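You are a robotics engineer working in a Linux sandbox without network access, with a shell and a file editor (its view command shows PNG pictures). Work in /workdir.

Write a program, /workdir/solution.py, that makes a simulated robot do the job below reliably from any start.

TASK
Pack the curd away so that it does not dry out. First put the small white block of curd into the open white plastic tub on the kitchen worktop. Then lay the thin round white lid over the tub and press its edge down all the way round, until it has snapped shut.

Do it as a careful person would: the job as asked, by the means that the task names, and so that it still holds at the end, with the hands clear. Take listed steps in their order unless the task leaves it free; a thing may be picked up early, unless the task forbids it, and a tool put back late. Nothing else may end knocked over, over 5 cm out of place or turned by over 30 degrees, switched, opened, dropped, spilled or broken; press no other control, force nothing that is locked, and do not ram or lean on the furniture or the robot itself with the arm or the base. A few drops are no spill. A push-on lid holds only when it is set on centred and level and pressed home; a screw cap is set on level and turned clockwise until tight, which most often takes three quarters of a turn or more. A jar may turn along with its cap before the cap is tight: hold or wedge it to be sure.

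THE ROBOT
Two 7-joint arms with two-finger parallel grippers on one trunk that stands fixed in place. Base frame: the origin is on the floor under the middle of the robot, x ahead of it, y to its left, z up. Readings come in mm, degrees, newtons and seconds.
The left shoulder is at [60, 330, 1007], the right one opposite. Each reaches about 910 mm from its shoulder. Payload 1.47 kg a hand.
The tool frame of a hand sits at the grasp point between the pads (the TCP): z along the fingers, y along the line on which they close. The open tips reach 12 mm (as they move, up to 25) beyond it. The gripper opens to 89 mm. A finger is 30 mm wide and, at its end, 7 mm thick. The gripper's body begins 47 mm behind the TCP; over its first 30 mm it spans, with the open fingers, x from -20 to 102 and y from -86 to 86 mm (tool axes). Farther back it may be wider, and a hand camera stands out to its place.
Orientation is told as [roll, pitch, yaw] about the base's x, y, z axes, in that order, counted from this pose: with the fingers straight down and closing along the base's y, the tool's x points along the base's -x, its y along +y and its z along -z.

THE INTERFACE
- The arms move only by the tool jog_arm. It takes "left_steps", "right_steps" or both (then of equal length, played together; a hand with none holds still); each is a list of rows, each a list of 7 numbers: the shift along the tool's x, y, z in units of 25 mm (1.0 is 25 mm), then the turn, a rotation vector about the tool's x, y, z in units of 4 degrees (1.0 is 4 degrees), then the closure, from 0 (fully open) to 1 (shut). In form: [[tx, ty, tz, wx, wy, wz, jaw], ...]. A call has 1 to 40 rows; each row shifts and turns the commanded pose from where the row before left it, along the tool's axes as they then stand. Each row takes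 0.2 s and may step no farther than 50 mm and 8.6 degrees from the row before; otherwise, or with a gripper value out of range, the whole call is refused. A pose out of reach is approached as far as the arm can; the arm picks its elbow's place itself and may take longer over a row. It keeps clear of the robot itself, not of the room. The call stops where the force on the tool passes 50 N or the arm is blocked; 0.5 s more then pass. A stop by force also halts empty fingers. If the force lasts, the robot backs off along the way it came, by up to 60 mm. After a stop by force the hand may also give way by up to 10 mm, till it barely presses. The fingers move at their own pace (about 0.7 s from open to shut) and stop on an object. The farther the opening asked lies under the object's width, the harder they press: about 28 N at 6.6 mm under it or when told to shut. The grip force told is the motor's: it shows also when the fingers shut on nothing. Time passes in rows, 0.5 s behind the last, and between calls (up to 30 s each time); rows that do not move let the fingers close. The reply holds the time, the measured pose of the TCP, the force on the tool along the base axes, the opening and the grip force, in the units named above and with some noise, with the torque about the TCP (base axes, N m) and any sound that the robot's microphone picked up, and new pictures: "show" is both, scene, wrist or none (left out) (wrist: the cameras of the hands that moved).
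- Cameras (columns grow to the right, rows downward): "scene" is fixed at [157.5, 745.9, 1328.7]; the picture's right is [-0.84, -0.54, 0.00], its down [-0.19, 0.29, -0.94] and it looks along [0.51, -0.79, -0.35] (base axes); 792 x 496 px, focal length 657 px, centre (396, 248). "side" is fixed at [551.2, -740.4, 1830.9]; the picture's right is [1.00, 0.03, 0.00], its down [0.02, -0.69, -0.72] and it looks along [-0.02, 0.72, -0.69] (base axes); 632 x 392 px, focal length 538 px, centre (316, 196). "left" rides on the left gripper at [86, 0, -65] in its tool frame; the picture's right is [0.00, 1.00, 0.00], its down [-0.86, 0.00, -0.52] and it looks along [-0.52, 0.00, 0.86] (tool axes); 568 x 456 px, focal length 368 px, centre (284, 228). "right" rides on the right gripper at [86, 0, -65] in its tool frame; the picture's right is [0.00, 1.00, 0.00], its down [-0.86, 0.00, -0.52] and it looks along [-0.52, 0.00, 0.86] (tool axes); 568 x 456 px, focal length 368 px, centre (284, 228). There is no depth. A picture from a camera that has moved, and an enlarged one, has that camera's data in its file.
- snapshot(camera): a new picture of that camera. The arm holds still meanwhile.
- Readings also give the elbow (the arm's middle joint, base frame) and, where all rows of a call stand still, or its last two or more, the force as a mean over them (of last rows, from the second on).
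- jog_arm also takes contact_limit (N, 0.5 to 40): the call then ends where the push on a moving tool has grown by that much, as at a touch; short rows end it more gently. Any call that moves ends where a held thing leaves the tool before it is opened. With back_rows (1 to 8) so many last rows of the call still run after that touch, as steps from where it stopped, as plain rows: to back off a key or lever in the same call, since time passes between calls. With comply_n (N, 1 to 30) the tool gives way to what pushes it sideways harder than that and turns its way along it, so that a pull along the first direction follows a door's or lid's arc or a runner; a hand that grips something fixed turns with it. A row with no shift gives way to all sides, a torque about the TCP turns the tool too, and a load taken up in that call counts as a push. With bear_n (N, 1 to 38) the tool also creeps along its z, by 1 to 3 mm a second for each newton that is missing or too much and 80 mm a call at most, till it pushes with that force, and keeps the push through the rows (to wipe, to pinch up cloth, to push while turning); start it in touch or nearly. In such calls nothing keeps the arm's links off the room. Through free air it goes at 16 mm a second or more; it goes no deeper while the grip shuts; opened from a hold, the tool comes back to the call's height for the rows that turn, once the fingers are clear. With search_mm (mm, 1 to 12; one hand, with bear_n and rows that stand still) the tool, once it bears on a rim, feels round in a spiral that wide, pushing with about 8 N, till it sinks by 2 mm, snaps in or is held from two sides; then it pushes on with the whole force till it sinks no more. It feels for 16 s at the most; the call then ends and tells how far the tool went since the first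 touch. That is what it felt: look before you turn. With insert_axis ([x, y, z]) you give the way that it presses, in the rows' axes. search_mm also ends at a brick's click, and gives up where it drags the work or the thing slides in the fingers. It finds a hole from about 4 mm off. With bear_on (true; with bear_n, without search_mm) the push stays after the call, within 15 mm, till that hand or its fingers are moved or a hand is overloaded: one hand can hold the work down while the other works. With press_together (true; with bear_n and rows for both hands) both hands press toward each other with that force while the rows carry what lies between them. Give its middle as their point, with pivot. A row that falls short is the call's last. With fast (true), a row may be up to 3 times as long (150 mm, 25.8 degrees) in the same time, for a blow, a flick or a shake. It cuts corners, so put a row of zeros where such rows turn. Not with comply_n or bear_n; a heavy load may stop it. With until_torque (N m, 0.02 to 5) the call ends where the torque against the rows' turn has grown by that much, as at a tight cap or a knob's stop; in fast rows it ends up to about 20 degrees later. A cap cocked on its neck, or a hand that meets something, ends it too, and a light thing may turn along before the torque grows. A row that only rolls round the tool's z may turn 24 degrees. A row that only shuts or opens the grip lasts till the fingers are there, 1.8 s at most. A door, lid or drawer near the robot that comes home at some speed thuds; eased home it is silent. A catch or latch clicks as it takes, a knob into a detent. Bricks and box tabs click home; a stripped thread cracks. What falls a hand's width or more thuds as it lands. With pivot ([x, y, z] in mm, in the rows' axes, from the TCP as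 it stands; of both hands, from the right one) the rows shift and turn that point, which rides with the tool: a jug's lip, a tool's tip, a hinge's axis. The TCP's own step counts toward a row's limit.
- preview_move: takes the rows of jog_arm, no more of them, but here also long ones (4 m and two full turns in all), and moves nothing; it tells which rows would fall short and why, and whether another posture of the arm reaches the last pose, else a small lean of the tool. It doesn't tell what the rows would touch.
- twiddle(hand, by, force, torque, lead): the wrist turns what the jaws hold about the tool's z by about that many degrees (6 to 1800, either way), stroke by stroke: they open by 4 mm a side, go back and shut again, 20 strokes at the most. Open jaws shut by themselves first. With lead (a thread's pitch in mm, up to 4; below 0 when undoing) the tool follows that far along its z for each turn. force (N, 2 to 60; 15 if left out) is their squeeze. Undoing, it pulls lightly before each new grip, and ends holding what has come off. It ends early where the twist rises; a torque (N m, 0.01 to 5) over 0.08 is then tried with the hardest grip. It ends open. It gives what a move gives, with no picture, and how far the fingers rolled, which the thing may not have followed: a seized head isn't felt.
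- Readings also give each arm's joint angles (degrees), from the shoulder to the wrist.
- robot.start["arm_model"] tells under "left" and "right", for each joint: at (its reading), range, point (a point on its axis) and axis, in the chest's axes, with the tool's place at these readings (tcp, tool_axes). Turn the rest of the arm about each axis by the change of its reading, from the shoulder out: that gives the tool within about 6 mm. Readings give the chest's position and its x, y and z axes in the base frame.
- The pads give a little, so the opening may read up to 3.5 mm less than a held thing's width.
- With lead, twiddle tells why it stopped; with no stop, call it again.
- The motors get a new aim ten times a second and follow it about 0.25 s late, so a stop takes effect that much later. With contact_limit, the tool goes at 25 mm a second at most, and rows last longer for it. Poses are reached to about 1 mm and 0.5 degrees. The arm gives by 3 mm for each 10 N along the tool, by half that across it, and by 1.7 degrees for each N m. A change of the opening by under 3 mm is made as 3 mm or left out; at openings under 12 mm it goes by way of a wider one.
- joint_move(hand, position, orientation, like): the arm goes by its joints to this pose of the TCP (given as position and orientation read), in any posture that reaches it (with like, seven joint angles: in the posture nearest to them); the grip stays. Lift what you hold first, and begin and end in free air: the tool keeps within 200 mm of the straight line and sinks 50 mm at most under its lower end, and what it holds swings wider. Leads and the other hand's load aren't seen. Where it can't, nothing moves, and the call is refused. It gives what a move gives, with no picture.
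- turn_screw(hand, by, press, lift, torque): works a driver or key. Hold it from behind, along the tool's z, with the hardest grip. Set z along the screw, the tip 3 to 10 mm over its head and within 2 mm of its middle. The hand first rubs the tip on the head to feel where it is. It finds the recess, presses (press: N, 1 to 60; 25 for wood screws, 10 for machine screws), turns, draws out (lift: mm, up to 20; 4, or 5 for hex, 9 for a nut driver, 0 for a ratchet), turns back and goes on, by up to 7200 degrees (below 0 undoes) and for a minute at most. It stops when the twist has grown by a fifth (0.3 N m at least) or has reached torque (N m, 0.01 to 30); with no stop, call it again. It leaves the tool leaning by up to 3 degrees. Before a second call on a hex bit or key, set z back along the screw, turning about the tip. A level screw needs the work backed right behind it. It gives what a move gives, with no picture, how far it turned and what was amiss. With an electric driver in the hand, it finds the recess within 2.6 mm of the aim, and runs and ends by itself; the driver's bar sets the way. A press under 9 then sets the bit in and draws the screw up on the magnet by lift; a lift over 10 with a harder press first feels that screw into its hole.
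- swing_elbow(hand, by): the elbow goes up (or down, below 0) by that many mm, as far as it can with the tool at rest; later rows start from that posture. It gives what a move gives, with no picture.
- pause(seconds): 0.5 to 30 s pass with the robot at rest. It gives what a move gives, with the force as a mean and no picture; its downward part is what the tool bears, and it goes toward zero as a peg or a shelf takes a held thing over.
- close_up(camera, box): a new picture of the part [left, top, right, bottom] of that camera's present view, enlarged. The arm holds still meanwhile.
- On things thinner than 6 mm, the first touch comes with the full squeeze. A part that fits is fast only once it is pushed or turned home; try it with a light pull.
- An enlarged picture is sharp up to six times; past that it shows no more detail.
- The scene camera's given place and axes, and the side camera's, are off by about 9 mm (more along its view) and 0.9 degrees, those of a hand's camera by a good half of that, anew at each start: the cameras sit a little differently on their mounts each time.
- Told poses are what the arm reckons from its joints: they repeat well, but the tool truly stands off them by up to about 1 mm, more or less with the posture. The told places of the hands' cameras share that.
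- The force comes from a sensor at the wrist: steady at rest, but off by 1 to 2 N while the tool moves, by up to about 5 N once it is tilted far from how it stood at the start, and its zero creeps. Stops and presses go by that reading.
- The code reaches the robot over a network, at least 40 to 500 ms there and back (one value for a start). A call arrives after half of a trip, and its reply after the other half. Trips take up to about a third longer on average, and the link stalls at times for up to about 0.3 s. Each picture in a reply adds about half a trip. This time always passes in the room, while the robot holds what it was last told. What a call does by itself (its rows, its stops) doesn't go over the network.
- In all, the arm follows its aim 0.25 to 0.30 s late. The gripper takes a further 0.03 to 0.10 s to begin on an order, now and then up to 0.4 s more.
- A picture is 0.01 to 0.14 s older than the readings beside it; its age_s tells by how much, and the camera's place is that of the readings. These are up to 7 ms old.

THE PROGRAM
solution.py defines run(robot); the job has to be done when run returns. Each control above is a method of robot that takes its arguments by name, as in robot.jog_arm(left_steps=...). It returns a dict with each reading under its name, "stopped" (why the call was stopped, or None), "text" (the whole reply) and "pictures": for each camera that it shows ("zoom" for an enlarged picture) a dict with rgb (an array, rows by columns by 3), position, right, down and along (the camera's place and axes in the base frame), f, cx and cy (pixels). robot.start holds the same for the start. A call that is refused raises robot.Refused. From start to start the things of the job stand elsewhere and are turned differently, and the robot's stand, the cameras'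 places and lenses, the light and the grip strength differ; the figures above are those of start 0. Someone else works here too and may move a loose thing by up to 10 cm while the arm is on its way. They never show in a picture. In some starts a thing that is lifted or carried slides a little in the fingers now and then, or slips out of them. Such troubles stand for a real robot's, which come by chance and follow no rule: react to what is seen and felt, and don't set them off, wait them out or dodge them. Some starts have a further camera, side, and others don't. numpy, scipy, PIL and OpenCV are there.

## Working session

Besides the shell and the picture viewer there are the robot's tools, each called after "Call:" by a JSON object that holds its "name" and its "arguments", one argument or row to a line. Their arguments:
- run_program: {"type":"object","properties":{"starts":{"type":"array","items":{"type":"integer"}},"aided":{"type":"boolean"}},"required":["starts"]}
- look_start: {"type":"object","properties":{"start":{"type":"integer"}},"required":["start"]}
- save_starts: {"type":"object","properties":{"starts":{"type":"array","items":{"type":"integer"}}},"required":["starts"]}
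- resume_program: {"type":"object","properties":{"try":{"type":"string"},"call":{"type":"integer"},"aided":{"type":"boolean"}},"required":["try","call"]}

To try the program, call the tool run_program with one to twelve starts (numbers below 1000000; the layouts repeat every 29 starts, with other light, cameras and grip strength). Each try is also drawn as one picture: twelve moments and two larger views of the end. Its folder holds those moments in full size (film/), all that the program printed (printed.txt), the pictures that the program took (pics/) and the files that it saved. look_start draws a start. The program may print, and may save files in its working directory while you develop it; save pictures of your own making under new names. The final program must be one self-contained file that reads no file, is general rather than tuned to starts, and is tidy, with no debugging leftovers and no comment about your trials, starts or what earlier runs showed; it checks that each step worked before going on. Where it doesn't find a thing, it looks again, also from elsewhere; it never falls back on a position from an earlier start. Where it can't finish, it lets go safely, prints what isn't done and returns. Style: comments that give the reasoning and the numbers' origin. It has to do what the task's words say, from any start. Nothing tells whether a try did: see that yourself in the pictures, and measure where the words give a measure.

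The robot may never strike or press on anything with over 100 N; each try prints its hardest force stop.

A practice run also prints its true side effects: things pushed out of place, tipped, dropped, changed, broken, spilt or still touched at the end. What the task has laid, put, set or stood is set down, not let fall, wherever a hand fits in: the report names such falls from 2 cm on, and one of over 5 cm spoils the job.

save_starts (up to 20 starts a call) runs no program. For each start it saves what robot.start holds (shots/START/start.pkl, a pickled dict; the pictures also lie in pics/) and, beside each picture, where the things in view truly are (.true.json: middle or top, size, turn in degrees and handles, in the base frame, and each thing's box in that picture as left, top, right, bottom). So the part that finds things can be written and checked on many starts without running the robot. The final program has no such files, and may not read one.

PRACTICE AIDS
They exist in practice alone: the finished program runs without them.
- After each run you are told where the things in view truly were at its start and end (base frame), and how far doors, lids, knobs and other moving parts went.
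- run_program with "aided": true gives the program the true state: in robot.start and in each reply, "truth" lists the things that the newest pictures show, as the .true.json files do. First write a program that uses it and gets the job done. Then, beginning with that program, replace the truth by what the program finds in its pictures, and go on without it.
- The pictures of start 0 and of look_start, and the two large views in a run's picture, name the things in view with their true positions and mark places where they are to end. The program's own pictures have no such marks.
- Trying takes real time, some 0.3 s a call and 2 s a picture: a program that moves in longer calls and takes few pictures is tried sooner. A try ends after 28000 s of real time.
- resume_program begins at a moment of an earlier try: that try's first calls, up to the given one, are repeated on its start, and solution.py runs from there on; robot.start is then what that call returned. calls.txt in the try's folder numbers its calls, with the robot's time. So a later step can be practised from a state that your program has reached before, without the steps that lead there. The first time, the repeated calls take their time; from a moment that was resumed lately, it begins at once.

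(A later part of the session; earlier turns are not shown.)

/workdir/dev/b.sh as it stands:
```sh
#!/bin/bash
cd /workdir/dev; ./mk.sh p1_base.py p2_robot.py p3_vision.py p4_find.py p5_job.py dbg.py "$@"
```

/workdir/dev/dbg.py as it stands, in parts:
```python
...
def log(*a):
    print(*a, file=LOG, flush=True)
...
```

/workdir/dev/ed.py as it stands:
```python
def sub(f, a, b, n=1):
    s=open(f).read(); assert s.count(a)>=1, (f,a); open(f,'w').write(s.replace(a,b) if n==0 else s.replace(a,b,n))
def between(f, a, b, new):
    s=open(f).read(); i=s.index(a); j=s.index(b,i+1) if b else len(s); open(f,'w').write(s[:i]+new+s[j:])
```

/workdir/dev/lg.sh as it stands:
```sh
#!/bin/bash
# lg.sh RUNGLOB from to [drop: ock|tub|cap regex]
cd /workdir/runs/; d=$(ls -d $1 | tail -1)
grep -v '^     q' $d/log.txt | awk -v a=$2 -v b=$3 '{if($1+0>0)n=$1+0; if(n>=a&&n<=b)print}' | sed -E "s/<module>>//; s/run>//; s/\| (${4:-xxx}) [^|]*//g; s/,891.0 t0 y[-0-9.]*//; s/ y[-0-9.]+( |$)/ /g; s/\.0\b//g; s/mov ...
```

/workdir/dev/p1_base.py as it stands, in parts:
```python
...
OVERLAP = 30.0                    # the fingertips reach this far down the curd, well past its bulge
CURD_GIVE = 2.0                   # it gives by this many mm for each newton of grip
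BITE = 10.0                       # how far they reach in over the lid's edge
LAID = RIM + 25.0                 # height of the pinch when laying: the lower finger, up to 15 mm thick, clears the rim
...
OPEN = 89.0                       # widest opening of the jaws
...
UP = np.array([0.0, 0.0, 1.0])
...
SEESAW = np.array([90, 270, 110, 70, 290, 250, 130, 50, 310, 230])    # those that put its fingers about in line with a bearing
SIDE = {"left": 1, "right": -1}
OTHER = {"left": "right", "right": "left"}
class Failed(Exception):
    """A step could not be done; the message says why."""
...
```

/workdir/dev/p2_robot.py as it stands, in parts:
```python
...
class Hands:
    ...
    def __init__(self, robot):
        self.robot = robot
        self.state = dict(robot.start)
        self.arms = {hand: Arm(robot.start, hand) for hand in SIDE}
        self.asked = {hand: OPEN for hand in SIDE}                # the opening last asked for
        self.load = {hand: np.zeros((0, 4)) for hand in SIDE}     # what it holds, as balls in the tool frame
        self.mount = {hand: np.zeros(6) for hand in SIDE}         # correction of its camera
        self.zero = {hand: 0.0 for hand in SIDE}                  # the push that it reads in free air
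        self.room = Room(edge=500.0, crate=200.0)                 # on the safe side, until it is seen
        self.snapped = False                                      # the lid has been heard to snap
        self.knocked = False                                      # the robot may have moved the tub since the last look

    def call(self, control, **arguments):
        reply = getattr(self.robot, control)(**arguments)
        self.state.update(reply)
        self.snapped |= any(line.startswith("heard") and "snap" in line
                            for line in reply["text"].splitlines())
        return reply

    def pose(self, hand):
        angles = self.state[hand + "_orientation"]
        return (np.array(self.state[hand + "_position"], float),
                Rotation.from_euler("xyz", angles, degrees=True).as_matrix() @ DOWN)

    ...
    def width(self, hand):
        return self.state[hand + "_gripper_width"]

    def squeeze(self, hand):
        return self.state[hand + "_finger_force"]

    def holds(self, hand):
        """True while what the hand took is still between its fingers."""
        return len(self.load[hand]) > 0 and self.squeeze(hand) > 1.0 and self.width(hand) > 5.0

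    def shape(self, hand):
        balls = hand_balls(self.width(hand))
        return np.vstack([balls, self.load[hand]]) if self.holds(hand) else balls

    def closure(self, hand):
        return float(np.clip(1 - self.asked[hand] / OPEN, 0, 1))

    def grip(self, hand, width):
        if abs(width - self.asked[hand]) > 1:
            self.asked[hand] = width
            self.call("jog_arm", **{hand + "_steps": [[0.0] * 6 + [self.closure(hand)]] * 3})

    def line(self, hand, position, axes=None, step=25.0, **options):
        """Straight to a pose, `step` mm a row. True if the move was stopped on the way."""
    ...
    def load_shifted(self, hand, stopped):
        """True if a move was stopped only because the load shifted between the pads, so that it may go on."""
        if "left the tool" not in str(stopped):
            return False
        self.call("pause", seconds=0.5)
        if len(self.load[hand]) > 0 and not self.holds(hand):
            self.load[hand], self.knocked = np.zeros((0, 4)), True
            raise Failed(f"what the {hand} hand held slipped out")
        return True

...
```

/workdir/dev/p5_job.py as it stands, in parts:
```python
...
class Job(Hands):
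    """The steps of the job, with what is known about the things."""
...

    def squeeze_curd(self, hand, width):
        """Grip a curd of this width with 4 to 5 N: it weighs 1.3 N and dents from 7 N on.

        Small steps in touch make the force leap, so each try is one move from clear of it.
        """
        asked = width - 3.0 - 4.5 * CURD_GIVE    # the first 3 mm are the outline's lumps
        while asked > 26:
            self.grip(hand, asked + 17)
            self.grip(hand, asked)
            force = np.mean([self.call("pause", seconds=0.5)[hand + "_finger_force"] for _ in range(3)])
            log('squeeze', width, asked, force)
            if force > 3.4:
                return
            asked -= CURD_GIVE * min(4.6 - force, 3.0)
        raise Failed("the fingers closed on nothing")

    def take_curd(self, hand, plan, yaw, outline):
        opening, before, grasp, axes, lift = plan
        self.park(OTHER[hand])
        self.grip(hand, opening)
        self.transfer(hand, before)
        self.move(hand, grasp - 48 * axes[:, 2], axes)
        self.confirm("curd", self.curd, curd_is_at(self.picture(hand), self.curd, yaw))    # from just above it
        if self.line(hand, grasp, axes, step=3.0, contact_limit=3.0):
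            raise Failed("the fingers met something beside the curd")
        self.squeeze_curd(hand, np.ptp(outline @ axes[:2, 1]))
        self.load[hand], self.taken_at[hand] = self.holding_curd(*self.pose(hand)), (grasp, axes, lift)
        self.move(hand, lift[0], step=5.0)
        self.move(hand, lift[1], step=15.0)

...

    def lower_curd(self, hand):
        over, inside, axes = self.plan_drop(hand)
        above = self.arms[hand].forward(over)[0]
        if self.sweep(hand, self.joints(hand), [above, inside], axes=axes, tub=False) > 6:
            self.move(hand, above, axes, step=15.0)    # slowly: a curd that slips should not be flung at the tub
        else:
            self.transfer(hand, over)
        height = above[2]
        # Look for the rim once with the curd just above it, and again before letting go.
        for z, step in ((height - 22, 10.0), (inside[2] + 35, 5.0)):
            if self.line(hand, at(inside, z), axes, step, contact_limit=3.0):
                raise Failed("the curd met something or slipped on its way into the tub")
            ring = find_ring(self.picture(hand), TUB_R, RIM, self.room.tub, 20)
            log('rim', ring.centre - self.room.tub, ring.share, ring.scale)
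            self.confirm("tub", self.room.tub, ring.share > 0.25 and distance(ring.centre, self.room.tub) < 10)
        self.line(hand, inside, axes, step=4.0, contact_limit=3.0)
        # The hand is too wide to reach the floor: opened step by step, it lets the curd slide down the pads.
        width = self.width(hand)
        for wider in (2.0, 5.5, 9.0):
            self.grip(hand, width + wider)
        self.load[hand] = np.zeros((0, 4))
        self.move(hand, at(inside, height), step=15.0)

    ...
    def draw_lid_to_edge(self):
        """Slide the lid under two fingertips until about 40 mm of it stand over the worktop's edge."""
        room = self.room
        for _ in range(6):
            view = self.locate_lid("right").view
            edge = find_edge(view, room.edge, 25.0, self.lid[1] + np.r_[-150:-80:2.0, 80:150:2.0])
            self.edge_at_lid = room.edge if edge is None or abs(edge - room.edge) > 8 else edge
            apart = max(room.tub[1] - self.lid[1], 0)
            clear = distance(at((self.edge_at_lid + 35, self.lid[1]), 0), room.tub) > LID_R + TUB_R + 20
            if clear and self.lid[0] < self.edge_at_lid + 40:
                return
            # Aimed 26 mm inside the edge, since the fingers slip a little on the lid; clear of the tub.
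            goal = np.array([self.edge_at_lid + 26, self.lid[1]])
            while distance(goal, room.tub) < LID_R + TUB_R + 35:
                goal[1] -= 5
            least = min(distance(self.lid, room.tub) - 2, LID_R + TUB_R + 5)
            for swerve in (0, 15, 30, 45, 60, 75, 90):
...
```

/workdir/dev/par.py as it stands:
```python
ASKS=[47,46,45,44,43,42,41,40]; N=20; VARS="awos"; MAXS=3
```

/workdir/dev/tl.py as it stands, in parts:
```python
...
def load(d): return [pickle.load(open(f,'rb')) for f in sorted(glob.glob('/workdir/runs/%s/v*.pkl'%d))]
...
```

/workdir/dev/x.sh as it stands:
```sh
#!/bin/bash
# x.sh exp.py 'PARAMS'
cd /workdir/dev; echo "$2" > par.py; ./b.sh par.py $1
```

```bash
cd /workdir/runs; d=$(ls -d 04* 05* 2>/dev/null | tail -1); echo $d; cat $d/log.txt
```

```text
048_start1
ask 47 a2.0/0.6 w1.9/0.1 o2.7/-1.0 s1.9/0.6 a1.3/0.1 w0.3/1.1!!(0.8,1.1,dt2.1) o0.5/0.6 s1.4/-0.5 a1.7/-0.5 w2.0/-0.3 o1.9/0.1 s2.0/-1.0 a1.5/0.6!!(4.2,1.8,dt1.9) w1.8/-0.3 o1.4/0.1 s1.9/-0.5 a1.2/0.1 w1.6/0.6 o1.7/0.1 s0.2/1.8
ask 46 a2.3/0.0 w2.0/0.7 o2.0/0.5 s1.1/0.5!!(1.2,0.5,dt1.9)
```

```bash
cd /workdir/dev; cat > e27.py <<'E'
def run(robot):
    def jog(rows):
        return robot.jog_arm(left_steps=rows)
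    def row(w,s=0.0): return [s,0,0,0,0,0,float(np.clip(1-w/OPEN,0,1))]
    for ask in ASKS:
        jog([row(PRE)])
        r=jog([row(ask)]*3)
        out=['%.1f/%.1f%s'%(r['left_finger_force'],r['left_gripper_width']-ask,'STOP' if r['stopped'] else '')]
        for k in range(NP):
            r=robot.pause(seconds=0.5)
            out.append('%.1f/%.1f'%(r['left_finger_force'],r['left_gripper_width']-ask))
        log('ask',ask,' '.join(out))
    jog([row(80)]*3)
E
./x.sh e27.py 'ASKS=[56,54,52,51,50,49,48,48,47,47,46,46,45,45,44,44,43,43,42,41]; NP=10; PRE=70'
```

```text
(no output)
```

Call:
{"name": "resume_program", "arguments": {
  "try": "044_start0",
  "call": 31
}}

```text
start 0: the program ran to its end; ended at 383 s after 241 calls; force stops 0; side effects: none; picture: runs/049_start0/film.png
truly, at the start (base frame, mm): curd block middle [677.0, 315.0, 850.0], turned -87.0 degrees; cream tub middle [632.0, 72.0, 891.0], turned -109.0 degrees
truly, at the end (base frame, mm): curd block middle [684.0, 314.0, 850.0], turned -93.0 degrees; cream tub middle [632.0, 72.0, 891.0], turned -109.0 degrees; far cassette flap middle [781.0, 310.0, 911.0], turned to -0.0 degrees (shut 0.0, open 38.0); near cassette flap middle [781.0, 440.0, 911.0], turned to -0.0 degrees (shut 0.0, open 38.0); middle kitchen drawer middle [708.0, 210.0, 725.0], slid to 0.0 (shut 0.0, open 343.0); stereo tuning knob middle [777.0, 280.0, 1020.0], turned to 0.0 degrees (shut 0.0, open 270.0); stereo volume knob middle [778.0, 375.0, 1020.0], turned to 0.0 degrees (shut 0.0, open 240.0); stereo power knob middle [777.0, 470.0, 1020.0], turned to 0.0 degrees (shut 0.0, open 70.0); stereo middle [919.0, 375.0, 998.0], turned -90.0 degrees; honey jar middle [610.0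, 595.0, 883.0], turned -120.0 degrees; honey jar lid middle [610.0, 595.0, 936.0], turned -120.0 degrees; near kitchen drawer middle [708.0, 630.0, 725.0], slid to 0.0 (shut 0.0, open 343.0); low crate middle [635.0, 685.0, 915.0], turned -90.0 degrees; cream tub cap middle [630.0, -100.0, 835.0], turned 180.0 degrees
truly, parts that move: far kitchen drawer slides from 0 (shut) to 343 (open) mm: 0 at the start, 0 to 0 on the way, 0 at the end; stereo tuning knob turns from 0 (shut) to 270 (open) degrees: 0 at the start, 0 to 0 on the way, 0 at the end; stereo volume knob turns from 0 (shut) to 240 (open) degrees: 0 at the start, 0 to 0 on the way, 0 at the end; far cassette flap turns from 0 (shut) to 38 (open) degrees: -0 at the start, -0 to -0 on the way, -0 at the end; stereo power knob turns from 0 (shut) to 70 (open) degrees: 0 at the start, 0 to 0 on the way, 0 at the end; near cassette flap turns from 0 (shut) to 38 (open) degrees: -0 at the start, -0 to -0 on the way, -0 at the end; middle kitchen drawer slides from 0 (shut) to 343 (open) mm: 0 at the start, 0 to 0 on the way, 0 at the end; near kitchen drawer slides from 0 (shut) to 343 (open) mm: 0 at the start, 0 to 0 on the way, 0 at the end
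```

```bash
cd /workdir/runs; d=$(ls -d 04* 05* 2>/dev/null | tail -1); echo $d; cat $d/log.txt
```

```text
049_start0
ask 56 0.1/0.0 0.3/0.0 0.0/0.0 0.1/0.0 0.1/0.0 0.1/0.0 0.1/0.0 0.1/0.0 0.1/0.0 0.1/0.0 0.0/0.0
ask 54 0.2/0.0 0.3/0.0 0.3/0.0 0.3/0.0 0.2/0.0 0.3/0.0 0.4/0.0 0.1/0.0 0.3/0.0 0.6/0.0 0.3/0.0
ask 52 0.5/0.1STOP 0.7/0.1 1.0/0.1 0.6/0.1 0.5/0.1 0.4/0.1 0.7/0.1 0.2/0.1 0.5/0.1 0.5/0.1 1.0/0.1
ask 51 0.9/0.1 0.9/0.1 0.6/0.1 1.2/0.1 0.5/0.1 0.9/0.1 0.6/0.1 1.1/0.1 1.2/0.1 1.0/0.1 1.4/0.1
ask 50 1.7/-0.4 1.4/-0.4 1.3/-0.4 1.4/-0.4 1.4/-0.4 2.1/-0.4 1.7/-0.4 1.3/-0.4 1.6/-0.4 2.1/-0.4 1.9/-0.4
ask 49 1.3/1.0STOP 2.1/0.2 1.3/0.2 1.6/0.2 1.7/0.2 1.5/0.2 2.0/0.2 1.8/0.2 1.6/0.2 1.3/0.2 1.5/0.2
ask 48 5.0/1.6STOP 2.1/0.5 2.1/0.5 1.5/0.5 1.8/0.5 2.1/0.5 1.8/0.5 1.9/0.5 2.4/0.5 1.7/0.5 1.4/0.5
ask 48 2.0/-0.3 2.2/-0.3 2.4/-0.3 2.1/-0.3 2.6/-0.3 2.6/-0.3 2.7/-0.3 3.0/-0.3 2.7/-0.3 2.5/-0.3 1.9/-0.3
ask 47 1.1/1.1STOP 1.3/0.7 1.4/0.7 1.1/0.7 1.3/0.7 1.0/0.7 1.0/0.7 0.9/0.7 1.2/0.7 1.0/0.7 1.1/0.7
ask 47 0.8/0.1 1.4/0.1 1.5/0.1 1.4/0.1 1.4/0.1 1.8/0.1 1.1/0.1 2.0/0.1 2.0/0.1 1.4/0.1 1.1/0.1
ask 46 5.3/2.1STOP 1.3/0.4 1.5/0.4 1.2/0.4 2.0/0.4 1.5/0.4 1.7/0.4 1.1/0.4 1.7/0.4 1.8/0.4 1.3/0.4
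ask 46 2.3/0.0 1.7/0.0 2.2/0.0 1.7/0.0 2.4/0.0 1.8/0.0 1.7/0.0 2.4/0.0 2.0/0.0 2.5/0.0 1.6/0.0
ask 45 2.5/1.0 2.9/0.6 2.3/0.6 2.3/0.6 1.8/0.6 1.9/0.6 2.2/0.6 1.5/0.6 1.9/0.6 2.1/0.6 1.7/0.6
ask 45 3.2/0.6 2.4/0.6 2.2/0.6 2.1/0.6 2.5/0.6 2.7/0.6 2.1/0.6 1.7/0.6 2.6/0.6 2.5/0.6 2.5/0.6
ask 44 2.8/0.8 3.1/0.8 3.3/0.8 3.0/0.8 3.1/0.8 2.9/0.8 3.3/0.8 3.3/0.8 3.3/0.8 2.9/0.8 2.4/0.8
ask 44 2.3/0.8 2.8/0.8 2.9/0.8 3.4/0.8 3.2/0.8 2.7/0.8 2.8/0.8 3.3/0.8 3.1/0.8 3.0/0.8 2.8/0.8
ask 43 3.5/1.1 3.4/1.1 4.0/1.1 3.5/1.1 3.5/1.1 3.5/1.1 3.9/1.1 3.3/1.1 3.8/1.1 2.9/1.1 3.9/1.1
ask 43 3.6/1.1 3.4/1.5 3.5/1.5 3.8/1.5 3.6/1.5 3.6/1.5 2.9/1.5 3.8/1.5 3.6/1.5 3.1/1.5 3.2/1.5
ask 42 3.4/1.5 3.9/1.5 3.6/1.5 3.7/1.5 3.7/1.5 4.3/1.5 3.8/1.5 4.0/1.5 3.7/1.5 4.1/1.5 3.8/1.5
ask 41 4.8/1.8 5.2/1.8 4.8/1.8 5.4/1.8 5.2/1.8 5.2/1.8 4.8/1.8 4.7/1.8 5.0/1.8 5.2/1.8 5.5/1.8
```

```bash
cd /workdir/dev; cat > e26.py <<'E'
def run(robot):
    J=Job(robot)
    def cpos(r): return np.array([t for t in r['truth'] if t['name']=='curd block'][0]['centre'],float)
    def jog(rows):
        t0=T[0]
        r=robot.jog_arm(left_steps=rows); T[0]=r['time']; J.state.update(r)
        return r, r['time']-t0
    def row(w,s=0.0): return [s,0,0,0,0,0,float(np.clip(1-w/OPEN,0,1))]
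    T=[robot.start['time']]
    def force():
        r=robot.pause(seconds=0.5); T[0]=r['time']; return r['left_finger_force'], r['left_gripper_width']
    spikes=0
    r=robot.snapshot(camera='left'); r,_=jog([row(80)])
    rel=cpos(r)-J.pose('left')[0]; z0=J.pose('left')[0][2]
    for v,ask,N in PLAN:
        out=[]
        for k in range(N):
            pre={'a':ask+17,'w':80,'o':ask+17,'s':ask+17,'S':80,'W':80,'r':60,'m':70}[v]
            r,_=jog([row(pre)])
            p,ax=J.pose('left'); d=cpos(r)-rel-p; d[2]=z0-p[2]
            d=ax.T@d; d[1]=0
            if np.linalg.norm(d)>1.5: jog([[*map(float,d/25),0,0,0,row(pre)[6]]])
            rows={'a':[row(ask)]*3,'w':[row(ask)]*3,'m':[row(ask)]*3,'W':[row(ask)],'o':[row(ask)],'s':[row(ask,0.004*(-1)**k)],'S':[row(ask,0.004*(-1)**k)],
                  'r':[row(w,0.004*(-1)**i) for i,w in enumerate(np.linspace(pre,ask,5)[1:])]}[v]
            r,dt=jog(rows)
            f,w=force()
            bad=bool(r['stopped']) or max(f,r['left_finger_force'])>9
            out.append('%.1f/%.1f%s'%(f,w-ask,'!!(%.1f,%.1f,dt%.1f)'%(r['left_finger_force'],r['left_gripper_width']-ask,dt) if bad else ''))
            spikes+=bad
            if spikes>=MAXS: break
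        log(v,'ask',ask,' '.join(out))
        if spikes>=MAXS: break
    jog([row(80)]*3)
E
./x.sh e26.py 'PLAN=[("w",43,50),("W",43,30),("a",43,30)]; MAXS=3'
```

```text
(no output)
```

Call:
{"name": "resume_program", "arguments": {
  "try": "044_start1",
  "call": 32,
  "aided": true
}}

```text
start 1: the program ran to its end; ended at 107 s after 26 calls; force stops 0; side effects: curd broken; picture: runs/050_start1/film.png
truly, at the start (base frame, mm): curd block middle [745.0, 194.0, 850.0], turned 2.0 degrees; cream tub middle [642.0, -3.0, 891.0], turned -147.0 degrees; honey jar lid middle [610.0, 507.0, 936.0], turned -120.0 degrees; honey jar middle [610.0, 507.0, 883.0], turned -120.0 degrees; low crate middle [635.0, 597.0, 915.0], turned -90.0 degrees
truly, at the end (base frame, mm): curd block middle [750.0, 193.0, 850.0], turned 4.0 degrees; cream tub middle [642.0, -3.0, 891.0], turned -147.0 degrees; far cassette flap middle [781.0, 222.0, 911.0], turned to -0.0 degrees (shut 0.0, open 38.0); stereo tuning knob middle [777.0, 192.0, 1020.0], turned to 0.0 degrees (shut 0.0, open 270.0); middle kitchen drawer middle [708.0, 110.0, 725.0], slid to 0.0 (shut 0.0, open 343.0); near cassette flap middle [781.0, 352.0, 911.0], turned to -0.0 degrees (shut 0.0, open 38.0); stereo volume knob middle [778.0, 287.0, 1020.0], turned to 0.0 degrees (shut 0.0, open 240.0); stereo middle [919.0, 287.0, 998.0], turned -90.0 degrees; stereo power knob middle [777.0, 382.0, 1020.0], turned to 0.0 degrees (shut 0.0, open 70.0); honey jar middle [610.0, 507.0, 883.0], turned -120.0 degrees; glue bottle middle [880.0, 337.0, 1215.0], turned 180.0 degrees; cream tub cap middle [630.0, -200.0, 835.0], turned 180.0 degrees; low crate middle [635.0, 597.0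, 915.0], turned -90.0 degrees
truly, parts that move: far cassette flap turns from 0 (shut) to 38 (open) degrees: -0 at the start, -0 to -0 on the way, -0 at the end; stereo tuning knob turns from 0 (shut) to 270 (open) degrees: 0 at the start, 0 to 0 on the way, 0 at the end; middle kitchen drawer slides from 0 (shut) to 343 (open) mm: 0 at the start, 0 to 0 on the way, 0 at the end; near cassette flap turns from 0 (shut) to 38 (open) degrees: -0 at the start, -0 to -0 on the way, -0 at the end; stereo volume knob turns from 0 (shut) to 240 (open) degrees: 0 at the start, 0 to 0 on the way, 0 at the end; stereo power knob turns from 0 (shut) to 70 (open) degrees: 0 at the start, 0 to 0 on the way, 0 at the end
```

```bash
cd /workdir/runs; d=$(ls -d 04* 05* 2>/dev/null | tail -1); echo $d; cat $d/log.txt; tail -5 $d/printed.txt
```

```text
050_start1
w ask 43 3.8/1.9 2.0/0.7!!(3.6,1.4,dt2.3) 2.2/-0.2!!(3.0,1.4,dt2.1) 1.9/0.7 2.8/-0.2 2.4/0.7 1.9/0.9!!(1.1,0.7,dt2.1)
```

```bash
cd /workdir/runs; for d in 0[2-4]*_start*; do [ -f $d/log.txt ] && grep -H '^squeeze' $d/log.txt | head -3 | awk -v d=$d '{printf "%s %.1f %.1f d=%.1f F=%.1f | ", (NR==1?d:""), $2,$3,$2-$3,$4} END{if(NR)print ""}'; done
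```

```text
027_start0 56.0 47.0 d=9.0 F=3.1 |  56.0 47.0 d=9.0 F=2.9 |  56.0 44.3 d=11.7 F=4.6 | 
027_start12 56.2 47.2 d=9.0 F=2.9 |  56.2 44.6 d=11.6 F=3.6 | 
027_start6 56.1 47.1 d=9.0 F=2.5 |  56.1 43.7 d=12.4 F=5.0 | 
030_start0 56.5 47.5 d=9.0 F=3.5 | 
031_start0 53.7 44.7 d=9.0 F=3.2 | 
031_start1 54.3 45.3 d=9.0 F=2.6 |  54.3 42.1 d=12.2 F=4.2 | 
031_start5 61.6 52.6 d=9.0 F=2.8 |  61.6 49.9 d=11.7 F=3.7 | 
031_start9 55.0 46.0 d=9.0 F=3.2 | 
033_start15 56.5 44.5 d=12.0 F=5.0 | 
033_start18 53.6 41.6 d=12.0 F=3.4 |  53.6 39.2 d=14.4 F=5.0 | 
033_start28 56.1 44.1 d=12.0 F=3.7 | 
043_start10 54.0 42.0 d=12.0 F=4.1 | 
043_start20 55.8 43.8 d=12.0 F=4.5 |  55.9 43.9 d=12.0 F=4.8 | 
043_start24 61.9 49.9 d=12.0 F=4.5 | 
044_start0 56.5 44.5 d=12.0 F=2.2 |  56.5 39.6 d=16.9 F=6.4 |  53.9 41.9 d=12.0 F=4.5 | 
044_start1 54.6 42.6 d=12.0 F=1.2 |  54.6 36.6 d=18.0 F=6.2 |  49.6 37.6 d=12.0 F=5.6 | 
044_start10 54.2 42.2 d=12.0 F=4.4 | 
044_start15 56.4 44.4 d=12.0 F=5.4 | 
044_start2 55.3 43.3 d=12.0 F=4.2 |  53.5 41.5 d=12.0 F=4.6 | 
044_start20 56.6 44.6 d=12.0 F=3.8 | 
```

```bash
cd /workdir/dev; cat > e28.py <<'E'
def run(robot):
    J=Job(robot); H='left'
    def cpos(): return np.array([t for t in J.state['truth'] if t['name']=='curd block'][0]['centre'],float)
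    J.call('snapshot',camera=H); J.asked[H]=0; J.grip(H,80)
    p0,ax=J.pose(H); rel=cpos()-p0
    for ask in ASKS:
        d=cpos()-rel; d[2]=p0[2]
        J.line(H,d,ax,step=5)
        J.grip(H,ask)
        f=np.mean([J.call('pause',seconds=0.5)['left_finger_force'] for _ in range(3)])
        p=J.pose(H)[0]; out=[]
        def note(n): out.append('%s %.1f f%.1f'%(n,(cpos()-J.pose(H)[0]-rel)[2],J.squeeze(H)))
        note('grip')
        try:
            s=J.line(H,p+15*UP,ax,step=5); note('up')
            for k in range(2):
                J.line(H,p+[-60,0,25],ax,step=15); J.line(H,p+15*UP,ax,step=15); note('swing')
            J.call('pause',seconds=30); note('30s')
            J.line(H,p+[0,0,45],ax,step=25); J.line(H,p+15*UP,ax,step=25); note('fast')
        except Failed as e: out.append(str(e))
        slip=(cpos()-J.pose(H)[0]-rel)[2]
        J.line(H,p-max(slip,-14)*UP,ax,step=3)
        print('ask',ask,'F %.1f'%f,' | '.join(out))
        J.grip(H,80)
E
./x.sh e28.py 'ASKS=[52,51,50,49,48.5,48]'
```

```text
(no output)
```

Call:
{"name": "resume_program", "arguments": {
  "try": "044_start15",
  "call": 31,
  "aided": true
}}

```text
start 15: the program ran to its end; ended at 370 s after 92 calls; force stops 0; side effects: none; picture: runs/051_start15/film.png
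truly, at the start (base frame, mm): curd block middle [791.0, 89.0, 850.0], turned -37.0 degrees; cream tub middle [633.0, 80.0, 891.0], turned -30.0 degrees
truly, at the end (base frame, mm): curd block middle [791.0, 89.0, 850.0], turned -37.0 degrees; cream tub middle [605.0, 73.0, 891.0], turned -27.0 degrees; far cassette flap middle [781.0, 233.0, 911.0], turned to -0.0 degrees (shut 0.0, open 38.0); stereo tuning knob middle [777.0, 203.0, 1020.0], turned to 0.0 degrees (shut 0.0, open 270.0); middle kitchen drawer middle [707.0, 110.0, 725.0], slid to 0.0 (shut 0.0, open 343.0); stereo volume knob middle [777.0, 298.0, 1020.0], turned to 0.0 degrees (shut 0.0, open 240.0); stereo middle [919.0, 298.0, 998.0], turned -90.0 degrees; near cassette flap middle [781.0, 363.0, 911.0], turned to -0.0 degrees (shut 0.0, open 38.0); cream tub cap middle [630.0, -200.0, 835.0], turned 180.0 degrees; far kitchen drawer middle [707.0, -310.0, 725.0], slid to 0.0 (shut 0.0, open 343.0)
truly, parts that move: far kitchen drawer slides from 0 (shut) to 343 (open) mm: 0 at the start, 0 to 0 on the way, 0 at the end; stereo tuning knob turns from 0 (shut) to 270 (open) degrees: 0 at the start, 0 to 0 on the way, 0 at the end; stereo volume knob turns from 0 (shut) to 240 (open) degrees: 0 at the start, 0 to 0 on the way, 0 at the end; far cassette flap turns from 0 (shut) to 38 (open) degrees: -0 at the start, -0 to -0 on the way, -0 at the end; stereo power knob turns from 0 (shut) to 70 (open) degrees: 0 at the start, 0 to 0 on the way, 0 at the end; near cassette flap turns from 0 (shut) to 38 (open) degrees: -0 at the start, -0 to -0 on the way, -0 at the end; middle kitchen drawer slides from 0 (shut) to 343 (open) mm: 0 at the start, 0 to 0 on the way, 0 at the end
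ask 52 F 0.0 grip 0.0 f0.0 | up -15.0 f0.0 | swing -14.4 f0.0 | swing -14.9 f0.0 | 30s -15.4 f0.0 | fast -16.1 f0.1
ask 51 F 0.1 grip -0.3 f0.0 | up -14.5 f0.1 | swing -14.5 f0.1 | swing -14.2 f0.1 | 30s -14.6 f0.1 | fast -15.5 f0.0
ask 50 F 0.0 grip -0.6 f0.1 | up -15.4 f0.0 | swing -15.1 f0.0 | swing -15.1 f0.1 | 30s -15.5 f0.1 | fast -45.0 f0.0
ask 49 F 0.1 grip -0.4 f0.2 | up -15.0 f0.0 | swing -15.3 f0.1 | swing -14.6 f0.1 | 30s -14.9 f0.1 | fast -16.0 f0.1
ask 48.5 F 0.1 grip -0.1 f0.1 | up -15.3 f0.0 | swing -14.9 f0.0 | swing -14.1 f0.0 | 30s -14.2 f0.0 | fast -15.1 f0.1
ask 48 F 0.0 grip 0.2 f0.1 | up -14.5 f0.0 | swing -13.1 f0.0 | swing -14.8 f0.1 | 30s -14.5 f0.0 | fast -14.3 f0.1
```

```bash
cd /workdir/runs; d=$(ls -d 05* 2>/dev/null | tail -1); echo $d; cat $d/printed.txt; ../dev/lg.sh 044_start15 28 35 'cap|tub'
```

```text
051_start15
ask 52 F 0.0 grip 0.0 f0.0 | up -15.0 f0.0 | swing -14.4 f0.0 | swing -14.9 f0.0 | 30s -15.4 f0.0 | fast -16.1 f0.1
ask 51 F 0.1 grip -0.3 f0.0 | up -14.5 f0.1 | swing -14.5 f0.1 | swing -14.2 f0.1 | 30s -14.6 f0.1 | fast -15.5 f0.0
ask 50 F 0.0 grip -0.6 f0.1 | up -15.4 f0.0 | swing -15.1 f0.0 | swing -15.1 f0.1 | 30s -15.5 f0.1 | fast -45.0 f0.0
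ask 49 F 0.1 grip -0.4 f0.2 | up -15.0 f0.0 | swing -15.3 f0.1 | swing -14.6 f0.1 | 30s -14.9 f0.1 | fast -16.0 f0.1
ask 48.5 F 0.1 grip -0.1 f0.1 | up -15.3 f0.0 | swing -14.9 f0.0 | swing -14.1 f0.0 | 30s -14.2 f0.0 | fast -15.1 f0.1
ask 48 F 0.0 grip 0.2 f0.1 | up -14.5 f0.0 | swing -13.1 f0.0 | swing -14.8 f0.1 | 30s -14.5 f0.0 | fast -14.3 f0.1
28 take_curd>transfer>follow l t48 p 731.6,81.3,1099.5 o -0.2,31,179.9 F -0.1,0.2,0.2 w 82.1 ff 0.2  | ock 791,89,850 t0 
29 take_curd>transfer>follow l t52 p 767.5,81,931 o -9.9,-7.8,52.4 F -0.2,0,0 w 82.1 ff 0.2  | ock 791,89,850 t0 
30 take_curd>mv l t53 p 772.9,81.3,909.3 o -10.4,-7.7,52.5 F -0.5,-0.3,-0.1 w 82.1 ff 0.1  | ock 791,89,850 t0 
31 pack_curd>take_curd>picture l t53 p 772.9,81.3,909.3 o -10.4,-7.7,52.5 F -0.5,-0.3,-0.1 w 82.1 ff 0.1  | ock 791,89,850 t0 
curd_is_at [0.24 0.33 0.45] 36
32 pack_curd>take_curd>line l t58 p 784.8,81.3,863.8 o -10,-8.3,52.4 F -0.4,-0.1,0.1 w 82.1 ff 0  | ock 791,89,850 t0 
33 take_curd>squeeze_curd>grip l t59 p 784.8,81.3,863.8 o -10,-8.3,52.4 F -0.5,-0.1,0.1 w 60.7 ff 0.1  | ock 791,89,850 t0 
34 take_curd>squeeze_curd>grip l t61 p 785,81.3,865 o -10.1,-8.3,52.4 F -1.3,0.2,2.5 w 46.4 ff 5.5  | ock 794,88,850 t1 
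squeeze 56.414094279536926 44.414094279536926 5.366666666666667
```

Call:
{"name": "resume_program", "arguments": {
  "try": "044_start15",
  "call": 32,
  "aided": true
}}

```text
start 15: the program ran to its end; ended at 387 s after 100 calls; force stops 0; side effects: none; picture: runs/052_start15/film.png
truly, at the start (base frame, mm): curd block middle [791.0, 89.0, 850.0], turned -37.0 degrees; cream tub middle [633.0, 80.0, 891.0], turned -30.0 degrees
truly, at the end (base frame, mm): curd block middle [765.0, 10.0, 849.0], turned -131.0 degrees; cheese tub top [564.0, 74.0, 834.0], turned -25.0 degrees; cream tub middle [564.0, 74.0, 891.0], turned -25.0 degrees; middle kitchen drawer middle [707.0, 110.0, 725.0], slid to 0.0 (shut 0.0, open 343.0); far cassette flap middle [781.0, 233.0, 911.0], turned to -0.0 degrees (shut 0.0, open 38.0); stereo tuning knob middle [777.0, 203.0, 1020.0], turned to 0.0 degrees (shut 0.0, open 270.0); cream tub cap middle [630.0, -200.0, 835.0], turned 180.0 degrees; stereo volume knob middle [777.0, 298.0, 1020.0], turned to 0.0 degrees (shut 0.0, open 240.0); stereo middle [919.0, 298.0, 998.0], turned -90.0 degrees; near cassette flap middle [781.0, 363.0, 911.0], turned to -0.0 degrees (shut 0.0, open 38.0); far kitchen drawer middle [707.0, -310.0, 725.0], slid to 0.0 (shut 0.0, open 343.0)
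truly, parts that move: far cassette flap turns from 0 (shut) to 38 (open) degrees: -0 at the start, -0 to -0 on the way, -0 at the end; stereo tuning knob turns from 0 (shut) to 270 (open) degrees: 0 at the start, 0 to 0 on the way, 0 at the end; middle kitchen drawer slides from 0 (shut) to 343 (open) mm: 0 at the start, 0 to 0 on the way, 0 at the end; stereo volume knob turns from 0 (shut) to 240 (open) degrees: 0 at the start, 0 to 0 on the way, 0 at the end; near cassette flap turns from 0 (shut) to 38 (open) degrees: -0 at the start, -0 to -0 on the way, -0 at the end; far kitchen drawer slides from 0 (shut) to 343 (open) mm: 0 at the start, 0 to 0 on the way, 0 at the end
ask 52 F 1.3 grip -0.5 f1.3 | up -4.4 f1.0 | swing -19.5 f0.5 | swing -17.7 f0.8 | 30s -16.1 f1.1 | fast -18.6 f0.7
ask 51 F 4.5 grip -2.1 f4.2 | up -2.3 f4.1 | swing -3.5 f4.0 | swing -19.8 f1.5 | 30s -19.3 f1.0 | fast -20.4 f0.8
ask 50 F 4.1 grip 0.9 f4.4 | up 0.4 f3.9 | swing 0.5 f3.9 | swing 0.2 f3.3 | 30s 0.8 f3.5 | fast 0.4 f3.7
ask 49 F 4.6 grip -1.8 f4.9 | up -2.0 f3.9 | swing -1.7 f4.1 | swing -2.3 f5.0 | 30s -1.8 f4.2 | fast -2.0 f4.1
ask 48.5 F 4.6 grip -1.4 f4.4 | up -1.7 f4.7 | swing -18.9 f1.3 | swing -19.4 f1.2 | 30s -18.4 f0.6 | fast -21.0 f1.0
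ask 48 F 3.6 grip 4.0 f3.5 | up 4.5 f3.9 | swing 3.5 f3.6 | swing -17.8 f1.2 | 30s -18.0 f1.1 | fast -19.5 f2.4
```

```bash
cd /workdir/runs; d=$(ls -d 05* 2>/dev/null | tail -1); echo $d
```

```text
052_start15
```

```bash
cd /workdir/dev
./lg.sh 044_start10 20 60 'cap' | grep -B4 -A1 squeeze_curd | head -20; ./lg.sh 043_start24 20 60 'cap' | grep -B4 -A1 squeeze_curd | head
```

```text
30 take_curd>mv l t51 p 732.4,173.7,911.1 o 0.2,0.1,9 F -0.4,-0.1,-0.2 w 82.1 ff 0.1  | ock 734,174,850 t0 | tub 747,-57
31 pack_curd>take_curd>picture l t51 p 732.4,173.7,911.1 o 0.2,0.1,9 F -0.4,-0.1,-0.2 w 82.1 ff 0.1  | ock 734,174,850 t0 | tub 747,-57
curd_is_at [0.45 0.61 0.76] 36
32 pack_curd>take_curd>line l t55 p 732.2,173.8,863 o 0.2,0.1,9 F -0.5,-0.4,0.1 w 82.1 ff 0  | ock 734,174,850 t0 | tub 747,-57
33 take_curd>squeeze_curd>grip l t57 p 732.3,173.6,862.8 o -0.2,0,9 F -0.5,-0.2,-0.2 w 58.9 ff 0.1  | ock 734,174,850 t0 | tub 747,-57
34 take_curd>squeeze_curd>grip l t58 p 732.8,173.4,864.1 o -0.2,-0.1,9 F 0.2,-0.1,2.5 w 43.9 ff 3.9  | ock 734,174,850 t0 | tub 747,-57
squeeze 54.24229968263835 42.24229968263835 4.366666666666666
29 take_curd>mv l t46 p 687.6,301.4,910.7 o -0.4,-8.1,44.7 F 0.1,-0.1,0.2 w 88.8 ff 0  | ock 695,307,850 t0 | tub 712,11
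30 pack_curd>take_curd>picture l t46 p 687.6,301.4,910.7 o -0.4,-8.1,44.7 F 0.1,-0.1,0.2 w 88.8 ff 0  | ock 695,307,850 t0 | tub 712,11
curd_is_at [0.39 0.5  0.66] 36
31 pack_curd>take_curd>line l t50 p 692.4,305.5,864.1 o -0.2,-7.8,45.1 F 0.1,-0.1,0.5 w 88.8 ff 0  | ock 695,307,850 t0 | tub 712,11
32 take_curd>squeeze_curd>grip l t52 p 692.6,305.4,863.7 o -0.2,-7.8,45.1 F 0.2,-0.1,0.5 w 66.9 ff 0.1  | ock 695,307,850 t0 | tub 712,11
33 take_curd>squeeze_curd>grip l t54 p 693,305.4,865.1 o -0.2,-7.8,45.1 F -0.3,-0.2,3.1 w 51.5 ff 4  | ock 696,307,850 t0 | tub 712,11
squeeze 61.89209291564919 49.89209291564919 4.533333333333333
```

```bash
cd /workdir/dev; ./x.sh e28.py 'ASKS=[51,50,49,48,47,46]'
```

```text
(no output)
```

Call:
{"name": "resume_program", "arguments": {
  "try": "044_start10",
  "call": 32,
  "aided": true
}}

```text
start 10: the program ran to its end; ended at 367 s after 92 calls; force stops 0; side effects: none; picture: runs/053_start10/film.png
truly, at the start (base frame, mm): curd block middle [734.0, 174.0, 850.0], turned -174.0 degrees; cream tub middle [747.0, -57.0, 891.0], turned 102.0 degrees; honey jar lid middle [660.0, 391.0, 936.0], turned -120.0 degrees; cream tub cap middle [680.0, -300.0, 835.0], turned 180.0 degrees; low crate middle [685.0, 481.0, 915.0], turned -90.0 degrees
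truly, at the end (base frame, mm): curd block middle [681.0, 170.0, 850.0], turned -173.0 degrees; cream tub middle [747.0, -57.0, 891.0], turned 102.0 degrees; far cassette flap middle [831.0, 106.0, 911.0], turned to -0.0 degrees (shut 0.0, open 38.0); near cassette flap middle [831.0, 236.0, 911.0], turned to -0.0 degrees (shut 0.0, open 38.0); stereo volume knob middle [827.0, 171.0, 1020.0], turned to 0.0 degrees (shut 0.0, open 240.0); honey jar middle [660.0, 391.0, 883.0], turned -120.0 degrees; middle kitchen drawer middle [757.0, 10.0, 725.0], slid to 0.0 (shut 0.0, open 343.0); honey jar lid middle [660.0, 391.0, 936.0], turned -120.0 degrees; stereo tuning knob middle [827.0, 76.0, 1020.0], turned to 0.0 degrees (shut 0.0, open 270.0); stereo power knob middle [827.0, 266.0, 1020.0], turned to 0.0 degrees (shut 0.0, open 70.0); near kitchen drawer middle [758.0, 430.0, 725.0], slid to 0.0 (shut 0.0, open 343.0); low crate middle [685.0, 481.0, 915.0], turned -90.0 degrees; stereo middle [969.0, 171.0, 998.0], turned -90.0 degrees; glue bottle middle [930.0, 221.0, 1215.0], turned 180.0 degrees
truly, parts that move: stereo tuning knob turns from 0 (shut) to 270 (open) degrees: 0 at the start, 0 to 0 on the way, 0 at the end; far cassette flap turns from 0 (shut) to 38 (open) degrees: -0 at the start, -0 to -0 on the way, -0 at the end; stereo volume knob turns from 0 (shut) to 240 (open) degrees: 0 at the start, 0 to 0 on the way, 0 at the end; stereo power knob turns from 0 (shut) to 70 (open) degrees: 0 at the start, 0 to 0 on the way, 0 at the end; near cassette flap turns from 0 (shut) to 38 (open) degrees: -0 at the start, -0 to -0 on the way, -0 at the end; far kitchen drawer slides from 0 (shut) to 343 (open) mm: 0 at the start, 0 to 0 on the way, 0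 at the end; middle kitchen drawer slides from 0 (shut) to 343 (open) mm: 0 at the start, 0 to 0 on the way, 0 at the end; near kitchen drawer slides from 0 (shut) to 343 (open) mm: 0 at the start, 0 to 0 on the way, 0 at the end
ask 51 F 0.2 grip 0.1 f0.3 | up -15.3 f0.1 | swing -14.9 f0.1 | swing -14.4 f0.7 | 30s -14.4 f0.5 | fast -15.3 f0.7
ask 50 F 0.8 grip 0.0 f1.1 | up -7.2 f1.1 | swing -15.6 f0.8 | swing -16.2 f0.8 | 30s -15.7 f0.3 | fast -16.3 f0.5
ask 49 F 0.5 grip 1.0 f0.8 | up -3.6 f0.5 | swing -13.5 f0.1 | swing -13.7 f0.0 | 30s -13.9 f0.0 | fast -14.0 f0.1
ask 48 F 0.9 grip 1.1 f1.0 | up -2.5 f0.7 | swing -6.9 f0.7 | swing -11.0 f0.3 | 30s -11.0 f1.0 | fast -12.9 f1.1
ask 47 F 1.7 grip 0.3 f1.6 | up 0.6 f1.3 | swing 0.5 f1.6 | swing 0.2 f1.1 | 30s -0.1 f1.7 | fast -0.2 f1.2
ask 46 F 1.9 grip -0.4 f2.1 | up -0.7 f2.1 | swing -0.3 f1.6 | swing 0.1 f1.2 | 30s -0.2 f2.0 | fast 0.2 f1.8
```

```bash
cd /workdir/dev; ./x.sh e26.py 'PLAN=[("w",46.6,15),("a",46.6,15),("W",46.6,15)]; MAXS=99'
```

```text
(no output)
```

Call:
{"name": "resume_program", "arguments": {
  "try": "044_start1",
  "call": 32,
  "aided": true
}}

```text
start 1: the program ran to its end; ended at 287 s after 143 calls; force stops 0; side effects: none; picture: runs/054_start1/film.png
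truly, at the start (base frame, mm): curd block middle [745.0, 194.0, 850.0], turned 2.0 degrees; cream tub middle [642.0, -3.0, 891.0], turned -147.0 degrees; honey jar lid middle [610.0, 507.0, 936.0], turned -120.0 degrees; honey jar middle [610.0, 507.0, 883.0], turned -120.0 degrees; low crate middle [635.0, 597.0, 915.0], turned -90.0 degrees
truly, at the end (base frame, mm): curd block middle [753.0, 194.0, 850.0], turned 4.0 degrees; cream tub middle [642.0, -3.0, 891.0], turned -147.0 degrees; far cassette flap middle [781.0, 222.0, 911.0], turned to -0.0 degrees (shut 0.0, open 38.0); stereo tuning knob middle [777.0, 192.0, 1020.0], turned to 0.0 degrees (shut 0.0, open 270.0); middle kitchen drawer middle [708.0, 110.0, 725.0], slid to 0.0 (shut 0.0, open 343.0); near cassette flap middle [781.0, 352.0, 911.0], turned to -0.0 degrees (shut 0.0, open 38.0); stereo volume knob middle [778.0, 287.0, 1020.0], turned to 0.0 degrees (shut 0.0, open 240.0); stereo middle [919.0, 287.0, 998.0], turned -90.0 degrees; stereo power knob middle [777.0, 382.0, 1020.0], turned to 0.0 degrees (shut 0.0, open 70.0); honey jar middle [610.0, 507.0, 883.0], turned -120.0 degrees; glue bottle middle [880.0, 337.0, 1215.0], turned 180.0 degrees; cream tub cap middle [630.0, -200.0, 835.0], turned 180.0 degrees; low crate middle [635.0, 597.0, 915.0], turned -90.0 degrees
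truly, parts that move: far cassette flap turns from 0 (shut) to 38 (open) degrees: -0 at the start, -0 to -0 on the way, -0 at the end; stereo tuning knob turns from 0 (shut) to 270 (open) degrees: 0 at the start, 0 to 0 on the way, 0 at the end; middle kitchen drawer slides from 0 (shut) to 343 (open) mm: 0 at the start, 0 to 0 on the way, 0 at the end; near cassette flap turns from 0 (shut) to 38 (open) degrees: -0 at the start, -0 to -0 on the way, -0 at the end; stereo volume knob turns from 0 (shut) to 240 (open) degrees: 0 at the start, 0 to 0 on the way, 0 at the end; stereo power knob turns from 0 (shut) to 70 (open) degrees: 0 at the start, 0 to 0 on the way, 0 at the end
```

```bash
cd /workdir/runs; d=$(ls -d 05* 2>/dev/null | tail -1); echo $d; cat $d/log.txt; cd ../dev;  ./x.sh e26.py 'PLAN=[("w",48.4,15),("a",48.4,15),("W",48.4,15)]; MAXS=99'
```

```text
054_start1
w ask 46.6 2.8/-0.6 1.5/0.5!!(6.8,2.6,dt2.1) 2.1/0.5 2.2/-0.1 0.8/1.0!!(0.9,1.0,dt2.1) 1.6/0.5 1.9/-0.1 0.9/1.0!!(0.9,1.0,dt2.0) 1.2/0.1 1.7/-0.6 1.8/-1.1 1.2/0.5 2.0/0.1 1.1/1.0 1.0/0.5
a ask 46.6 1.6/-0.1 1.4/0.1 0.6/0.5!!(1.1,1.0,dt2.0) 1.2/0.1 1.0/-0.1 1.4/0.5 2.2/-1.1 1.7/0.5 2.1/-1.1 0.8/0.5 1.0/0.5!!(2.1,1.0,dt2.1) 1.2/-0.1 1.6/-0.1 1.8/0.1 0.9/-0.1
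W ask 46.6 1.5/0.1 1.4/-0.6 1.7/-0.6 1.1/0.1 1.1/0.5 1.9/-0.6 2.0/-1.1 1.6/0.1 1.7/-0.6 1.7/-0.6 1.8/-0.1 1.5/0.1 1.6/-0.1 1.7/0.1 1.5/-0.1
```

Call:
{"name": "resume_program", "arguments": {
  "try": "044_start15",
  "call": 32,
  "aided": true
}}

```text
start 15: the program ran to its end; ended at 245 s after 146 calls; force stops 0; side effects: none; picture: runs/055_start15/film.png
truly, at the start (base frame, mm): curd block middle [791.0, 89.0, 850.0], turned -37.0 degrees; cream tub middle [633.0, 80.0, 891.0], turned -30.0 degrees
truly, at the end (base frame, mm): curd block middle [801.0, 99.0, 850.0], turned -39.0 degrees; cream tub middle [633.0, 80.0, 891.0], turned -30.0 degrees; far cassette flap middle [781.0, 233.0, 911.0], turned to -0.0 degrees (shut 0.0, open 38.0); middle kitchen drawer middle [707.0, 110.0, 725.0], slid to 0.0 (shut 0.0, open 343.0); stereo tuning knob middle [777.0, 203.0, 1020.0], turned to 0.0 degrees (shut 0.0, open 270.0); stereo volume knob middle [777.0, 298.0, 1020.0], turned to 0.0 degrees (shut 0.0, open 240.0); near cassette flap middle [781.0, 363.0, 911.0], turned to -0.0 degrees (shut 0.0, open 38.0); stereo middle [919.0, 298.0, 998.0], turned -90.0 degrees; cream tub cap middle [630.0, -200.0, 835.0], turned 180.0 degrees; far kitchen drawer middle [707.0, -310.0, 725.0], slid to 0.0 (shut 0.0, open 343.0)
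truly, parts that move: far cassette flap turns from 0 (shut) to 38 (open) degrees: -0 at the start, -0 to -0 on the way, -0 at the end; stereo tuning knob turns from 0 (shut) to 270 (open) degrees: 0 at the start, 0 to 0 on the way, 0 at the end; middle kitchen drawer slides from 0 (shut) to 343 (open) mm: 0 at the start, 0 to 0 on the way, 0 at the end; stereo volume knob turns from 0 (shut) to 240 (open) degrees: 0 at the start, 0 to 0 on the way, 0 at the end; near cassette flap turns from 0 (shut) to 38 (open) degrees: -0 at the start, -0 to -0 on the way, -0 at the end; far kitchen drawer slides from 0 (shut) to 343 (open) mm: 0 at the start, 0 to 0 on the way, 0 at the end
```

```bash
cd /workdir/runs; d=$(ls -d 05* 2>/dev/null | tail -1); echo $d; cat $d/log.txt
```

```text
055_start15
w ask 48.4 2.8/0.9 3.2/1.1 2.6/1.1 2.5/1.1 2.3/1.1 2.2/1.1 2.5/1.1 3.0/1.1 3.2/1.1 2.5/1.1 2.4/1.1 2.7/1.1 2.9/1.1 2.9/1.1 2.0/1.1
a ask 48.4 3.3/1.1 2.5/1.1 3.0/1.1 2.5/1.1 2.1/1.1 2.6/1.1 3.2/1.1 2.1/1.1 2.2/1.1 2.8/1.1 2.8/1.1 2.1/1.1 3.3/1.1 2.5/1.1 2.8/1.1
W ask 48.4 2.1/1.1 2.9/1.1 2.3/1.1 2.4/1.1 2.7/1.1 2.8/1.1 2.5/1.1 2.8/1.1 2.0/1.1 2.5/1.1 2.9/1.1 2.2/1.1 2.5/1.1 2.5/1.1 2.7/1.1
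```

```bash
cd /workdir/dev; cat > /tmp/ed1.py <<'E'
from ed import *
sub('p1_base.py','''CURD_GIVE = 2.0                   # it gives by this many mm for each newton of grip
''','')
sub('p1_base.py','''SIDE = {"left": 1''','''NOTHING = np.zeros((0, 4))                         # the load of an empty hand
SIDE = {"left": 1''')
between('p2_robot.py','    def squeeze(self, hand):','    def shape(self','''    def squeeze(self, hand):
        """The grip force as a mean of three readings, since one alone is off by 0.3 N."""
        return np.mean([self.call("pause", seconds=0.5)[hand + "_finger_force"] for _ in range(3)])

    def holds(self, hand):
        """True while what the hand took is still between its fingers."""
        if len(self.load[hand]) > 0:
            if self.width(hand) < 5 or self.state[hand + "_finger_force"] < 0.7 and self.squeeze(hand) < 0.7:
                self.load[hand], self.knocked = NOTHING, True
        return len(self.load[hand]) > 0

    def check_held(self, hand):
        if not self.holds(hand):
            raise Failed(f"what the {hand} hand held slipped out")

''')
sub('p2_robot.py','''        if len(self.load[hand]) > 0 and not self.holds(hand):
            self.load[hand], self.knocked = np.zeros((0, 4)), True
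            raise Failed(f"what the {hand} hand held slipped out")
''','''        if len(self.load[hand]) > 0:
            self.check_held(hand)
''')
sub('p2_robot.py','{hand: np.zeros((0, 4)) for hand in SIDE}     # what','{hand: NOTHING for hand in SIDE}              # what')
sub('p5_job.py','self.load[hand] = np.zeros((0, 4))','self.load[hand] = NOTHING',0)
between('p5_job.py','    def squeeze_curd(','    def take_curd','''    def squeeze_curd(self, hand, width):
        """Grip a curd of this width with about 2.5 N.

        It weighs 1.3 N and is held from 1.5 N on. It dents from 7 N on, which the jaws reach when
        they bounce on a grip of 4 N, or step on while in touch: so each try starts from clear of it.
        """
        for under in (8, 9, 10, 12, 14, 17):    # 3 mm for the outline's lumps, then 2 mm for each newton
            self.grip(hand, width + 8)
            self.grip(hand, width - under)
            force = self.squeeze(hand)
            log('squeeze', width, width - under, force)
            if force > 1.6:
                return
        raise Failed("the fingers closed on nothing")

''')
sub('p5_job.py','''            force = self.squeeze(hand)
            log('squeeze', width, width - under, force)
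            if force > 1.6:
''','''            log('squeeze', width, width - under, self.state[hand + "_finger_force"])
            if self.squeeze(hand) > 1.6:
''')
sub('p5_job.py','''    def lower_curd(self, hand):
''','''    def lower_curd(self, hand):
        self.check_held(hand)
''')
sub('p5_job.py','for wider in (2.0, 5.5, 9.0):','for wider in (2.6, 5.8, 9.0):')
sub('p5_job.py','''            apart = max(room.tub[1] - self.lid[1], 0)
''','')
E
python3 /tmp/ed1.py; grep -n "squeeze(\|np.zeros((0" p*.py; ./b.sh; python3 -c "import ast;ast.parse(open('/workdir/solution.py').read())"
```

```text
p2_robot.py:11:        self.load = {hand: np.zeros((0, 4)) for hand in SIDE}     # what it holds, as balls in the tool frame
p2_robot.py:36:    def squeeze(self, hand):
p2_robot.py:41:        return len(self.load[hand]) > 0 and self.squeeze(hand) > 1.0 and self.width(hand) > 5.0
p2_robot.py:79:            self.load[hand], self.knocked = np.zeros((0, 4)), True
p5_job.py:336:        self.load[hand] = np.zeros((0, 4))
p5_job.py:488:        self.load[hand] = np.zeros((0, 4))
p5_job.py:691:        self.load[hand] = np.zeros((0, 4))Traceback (most recent call last):
  File "/tmp/ed1.py", line 1, in <module>
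    from ed import *
ModuleNotFoundError: No module named 'ed'
```

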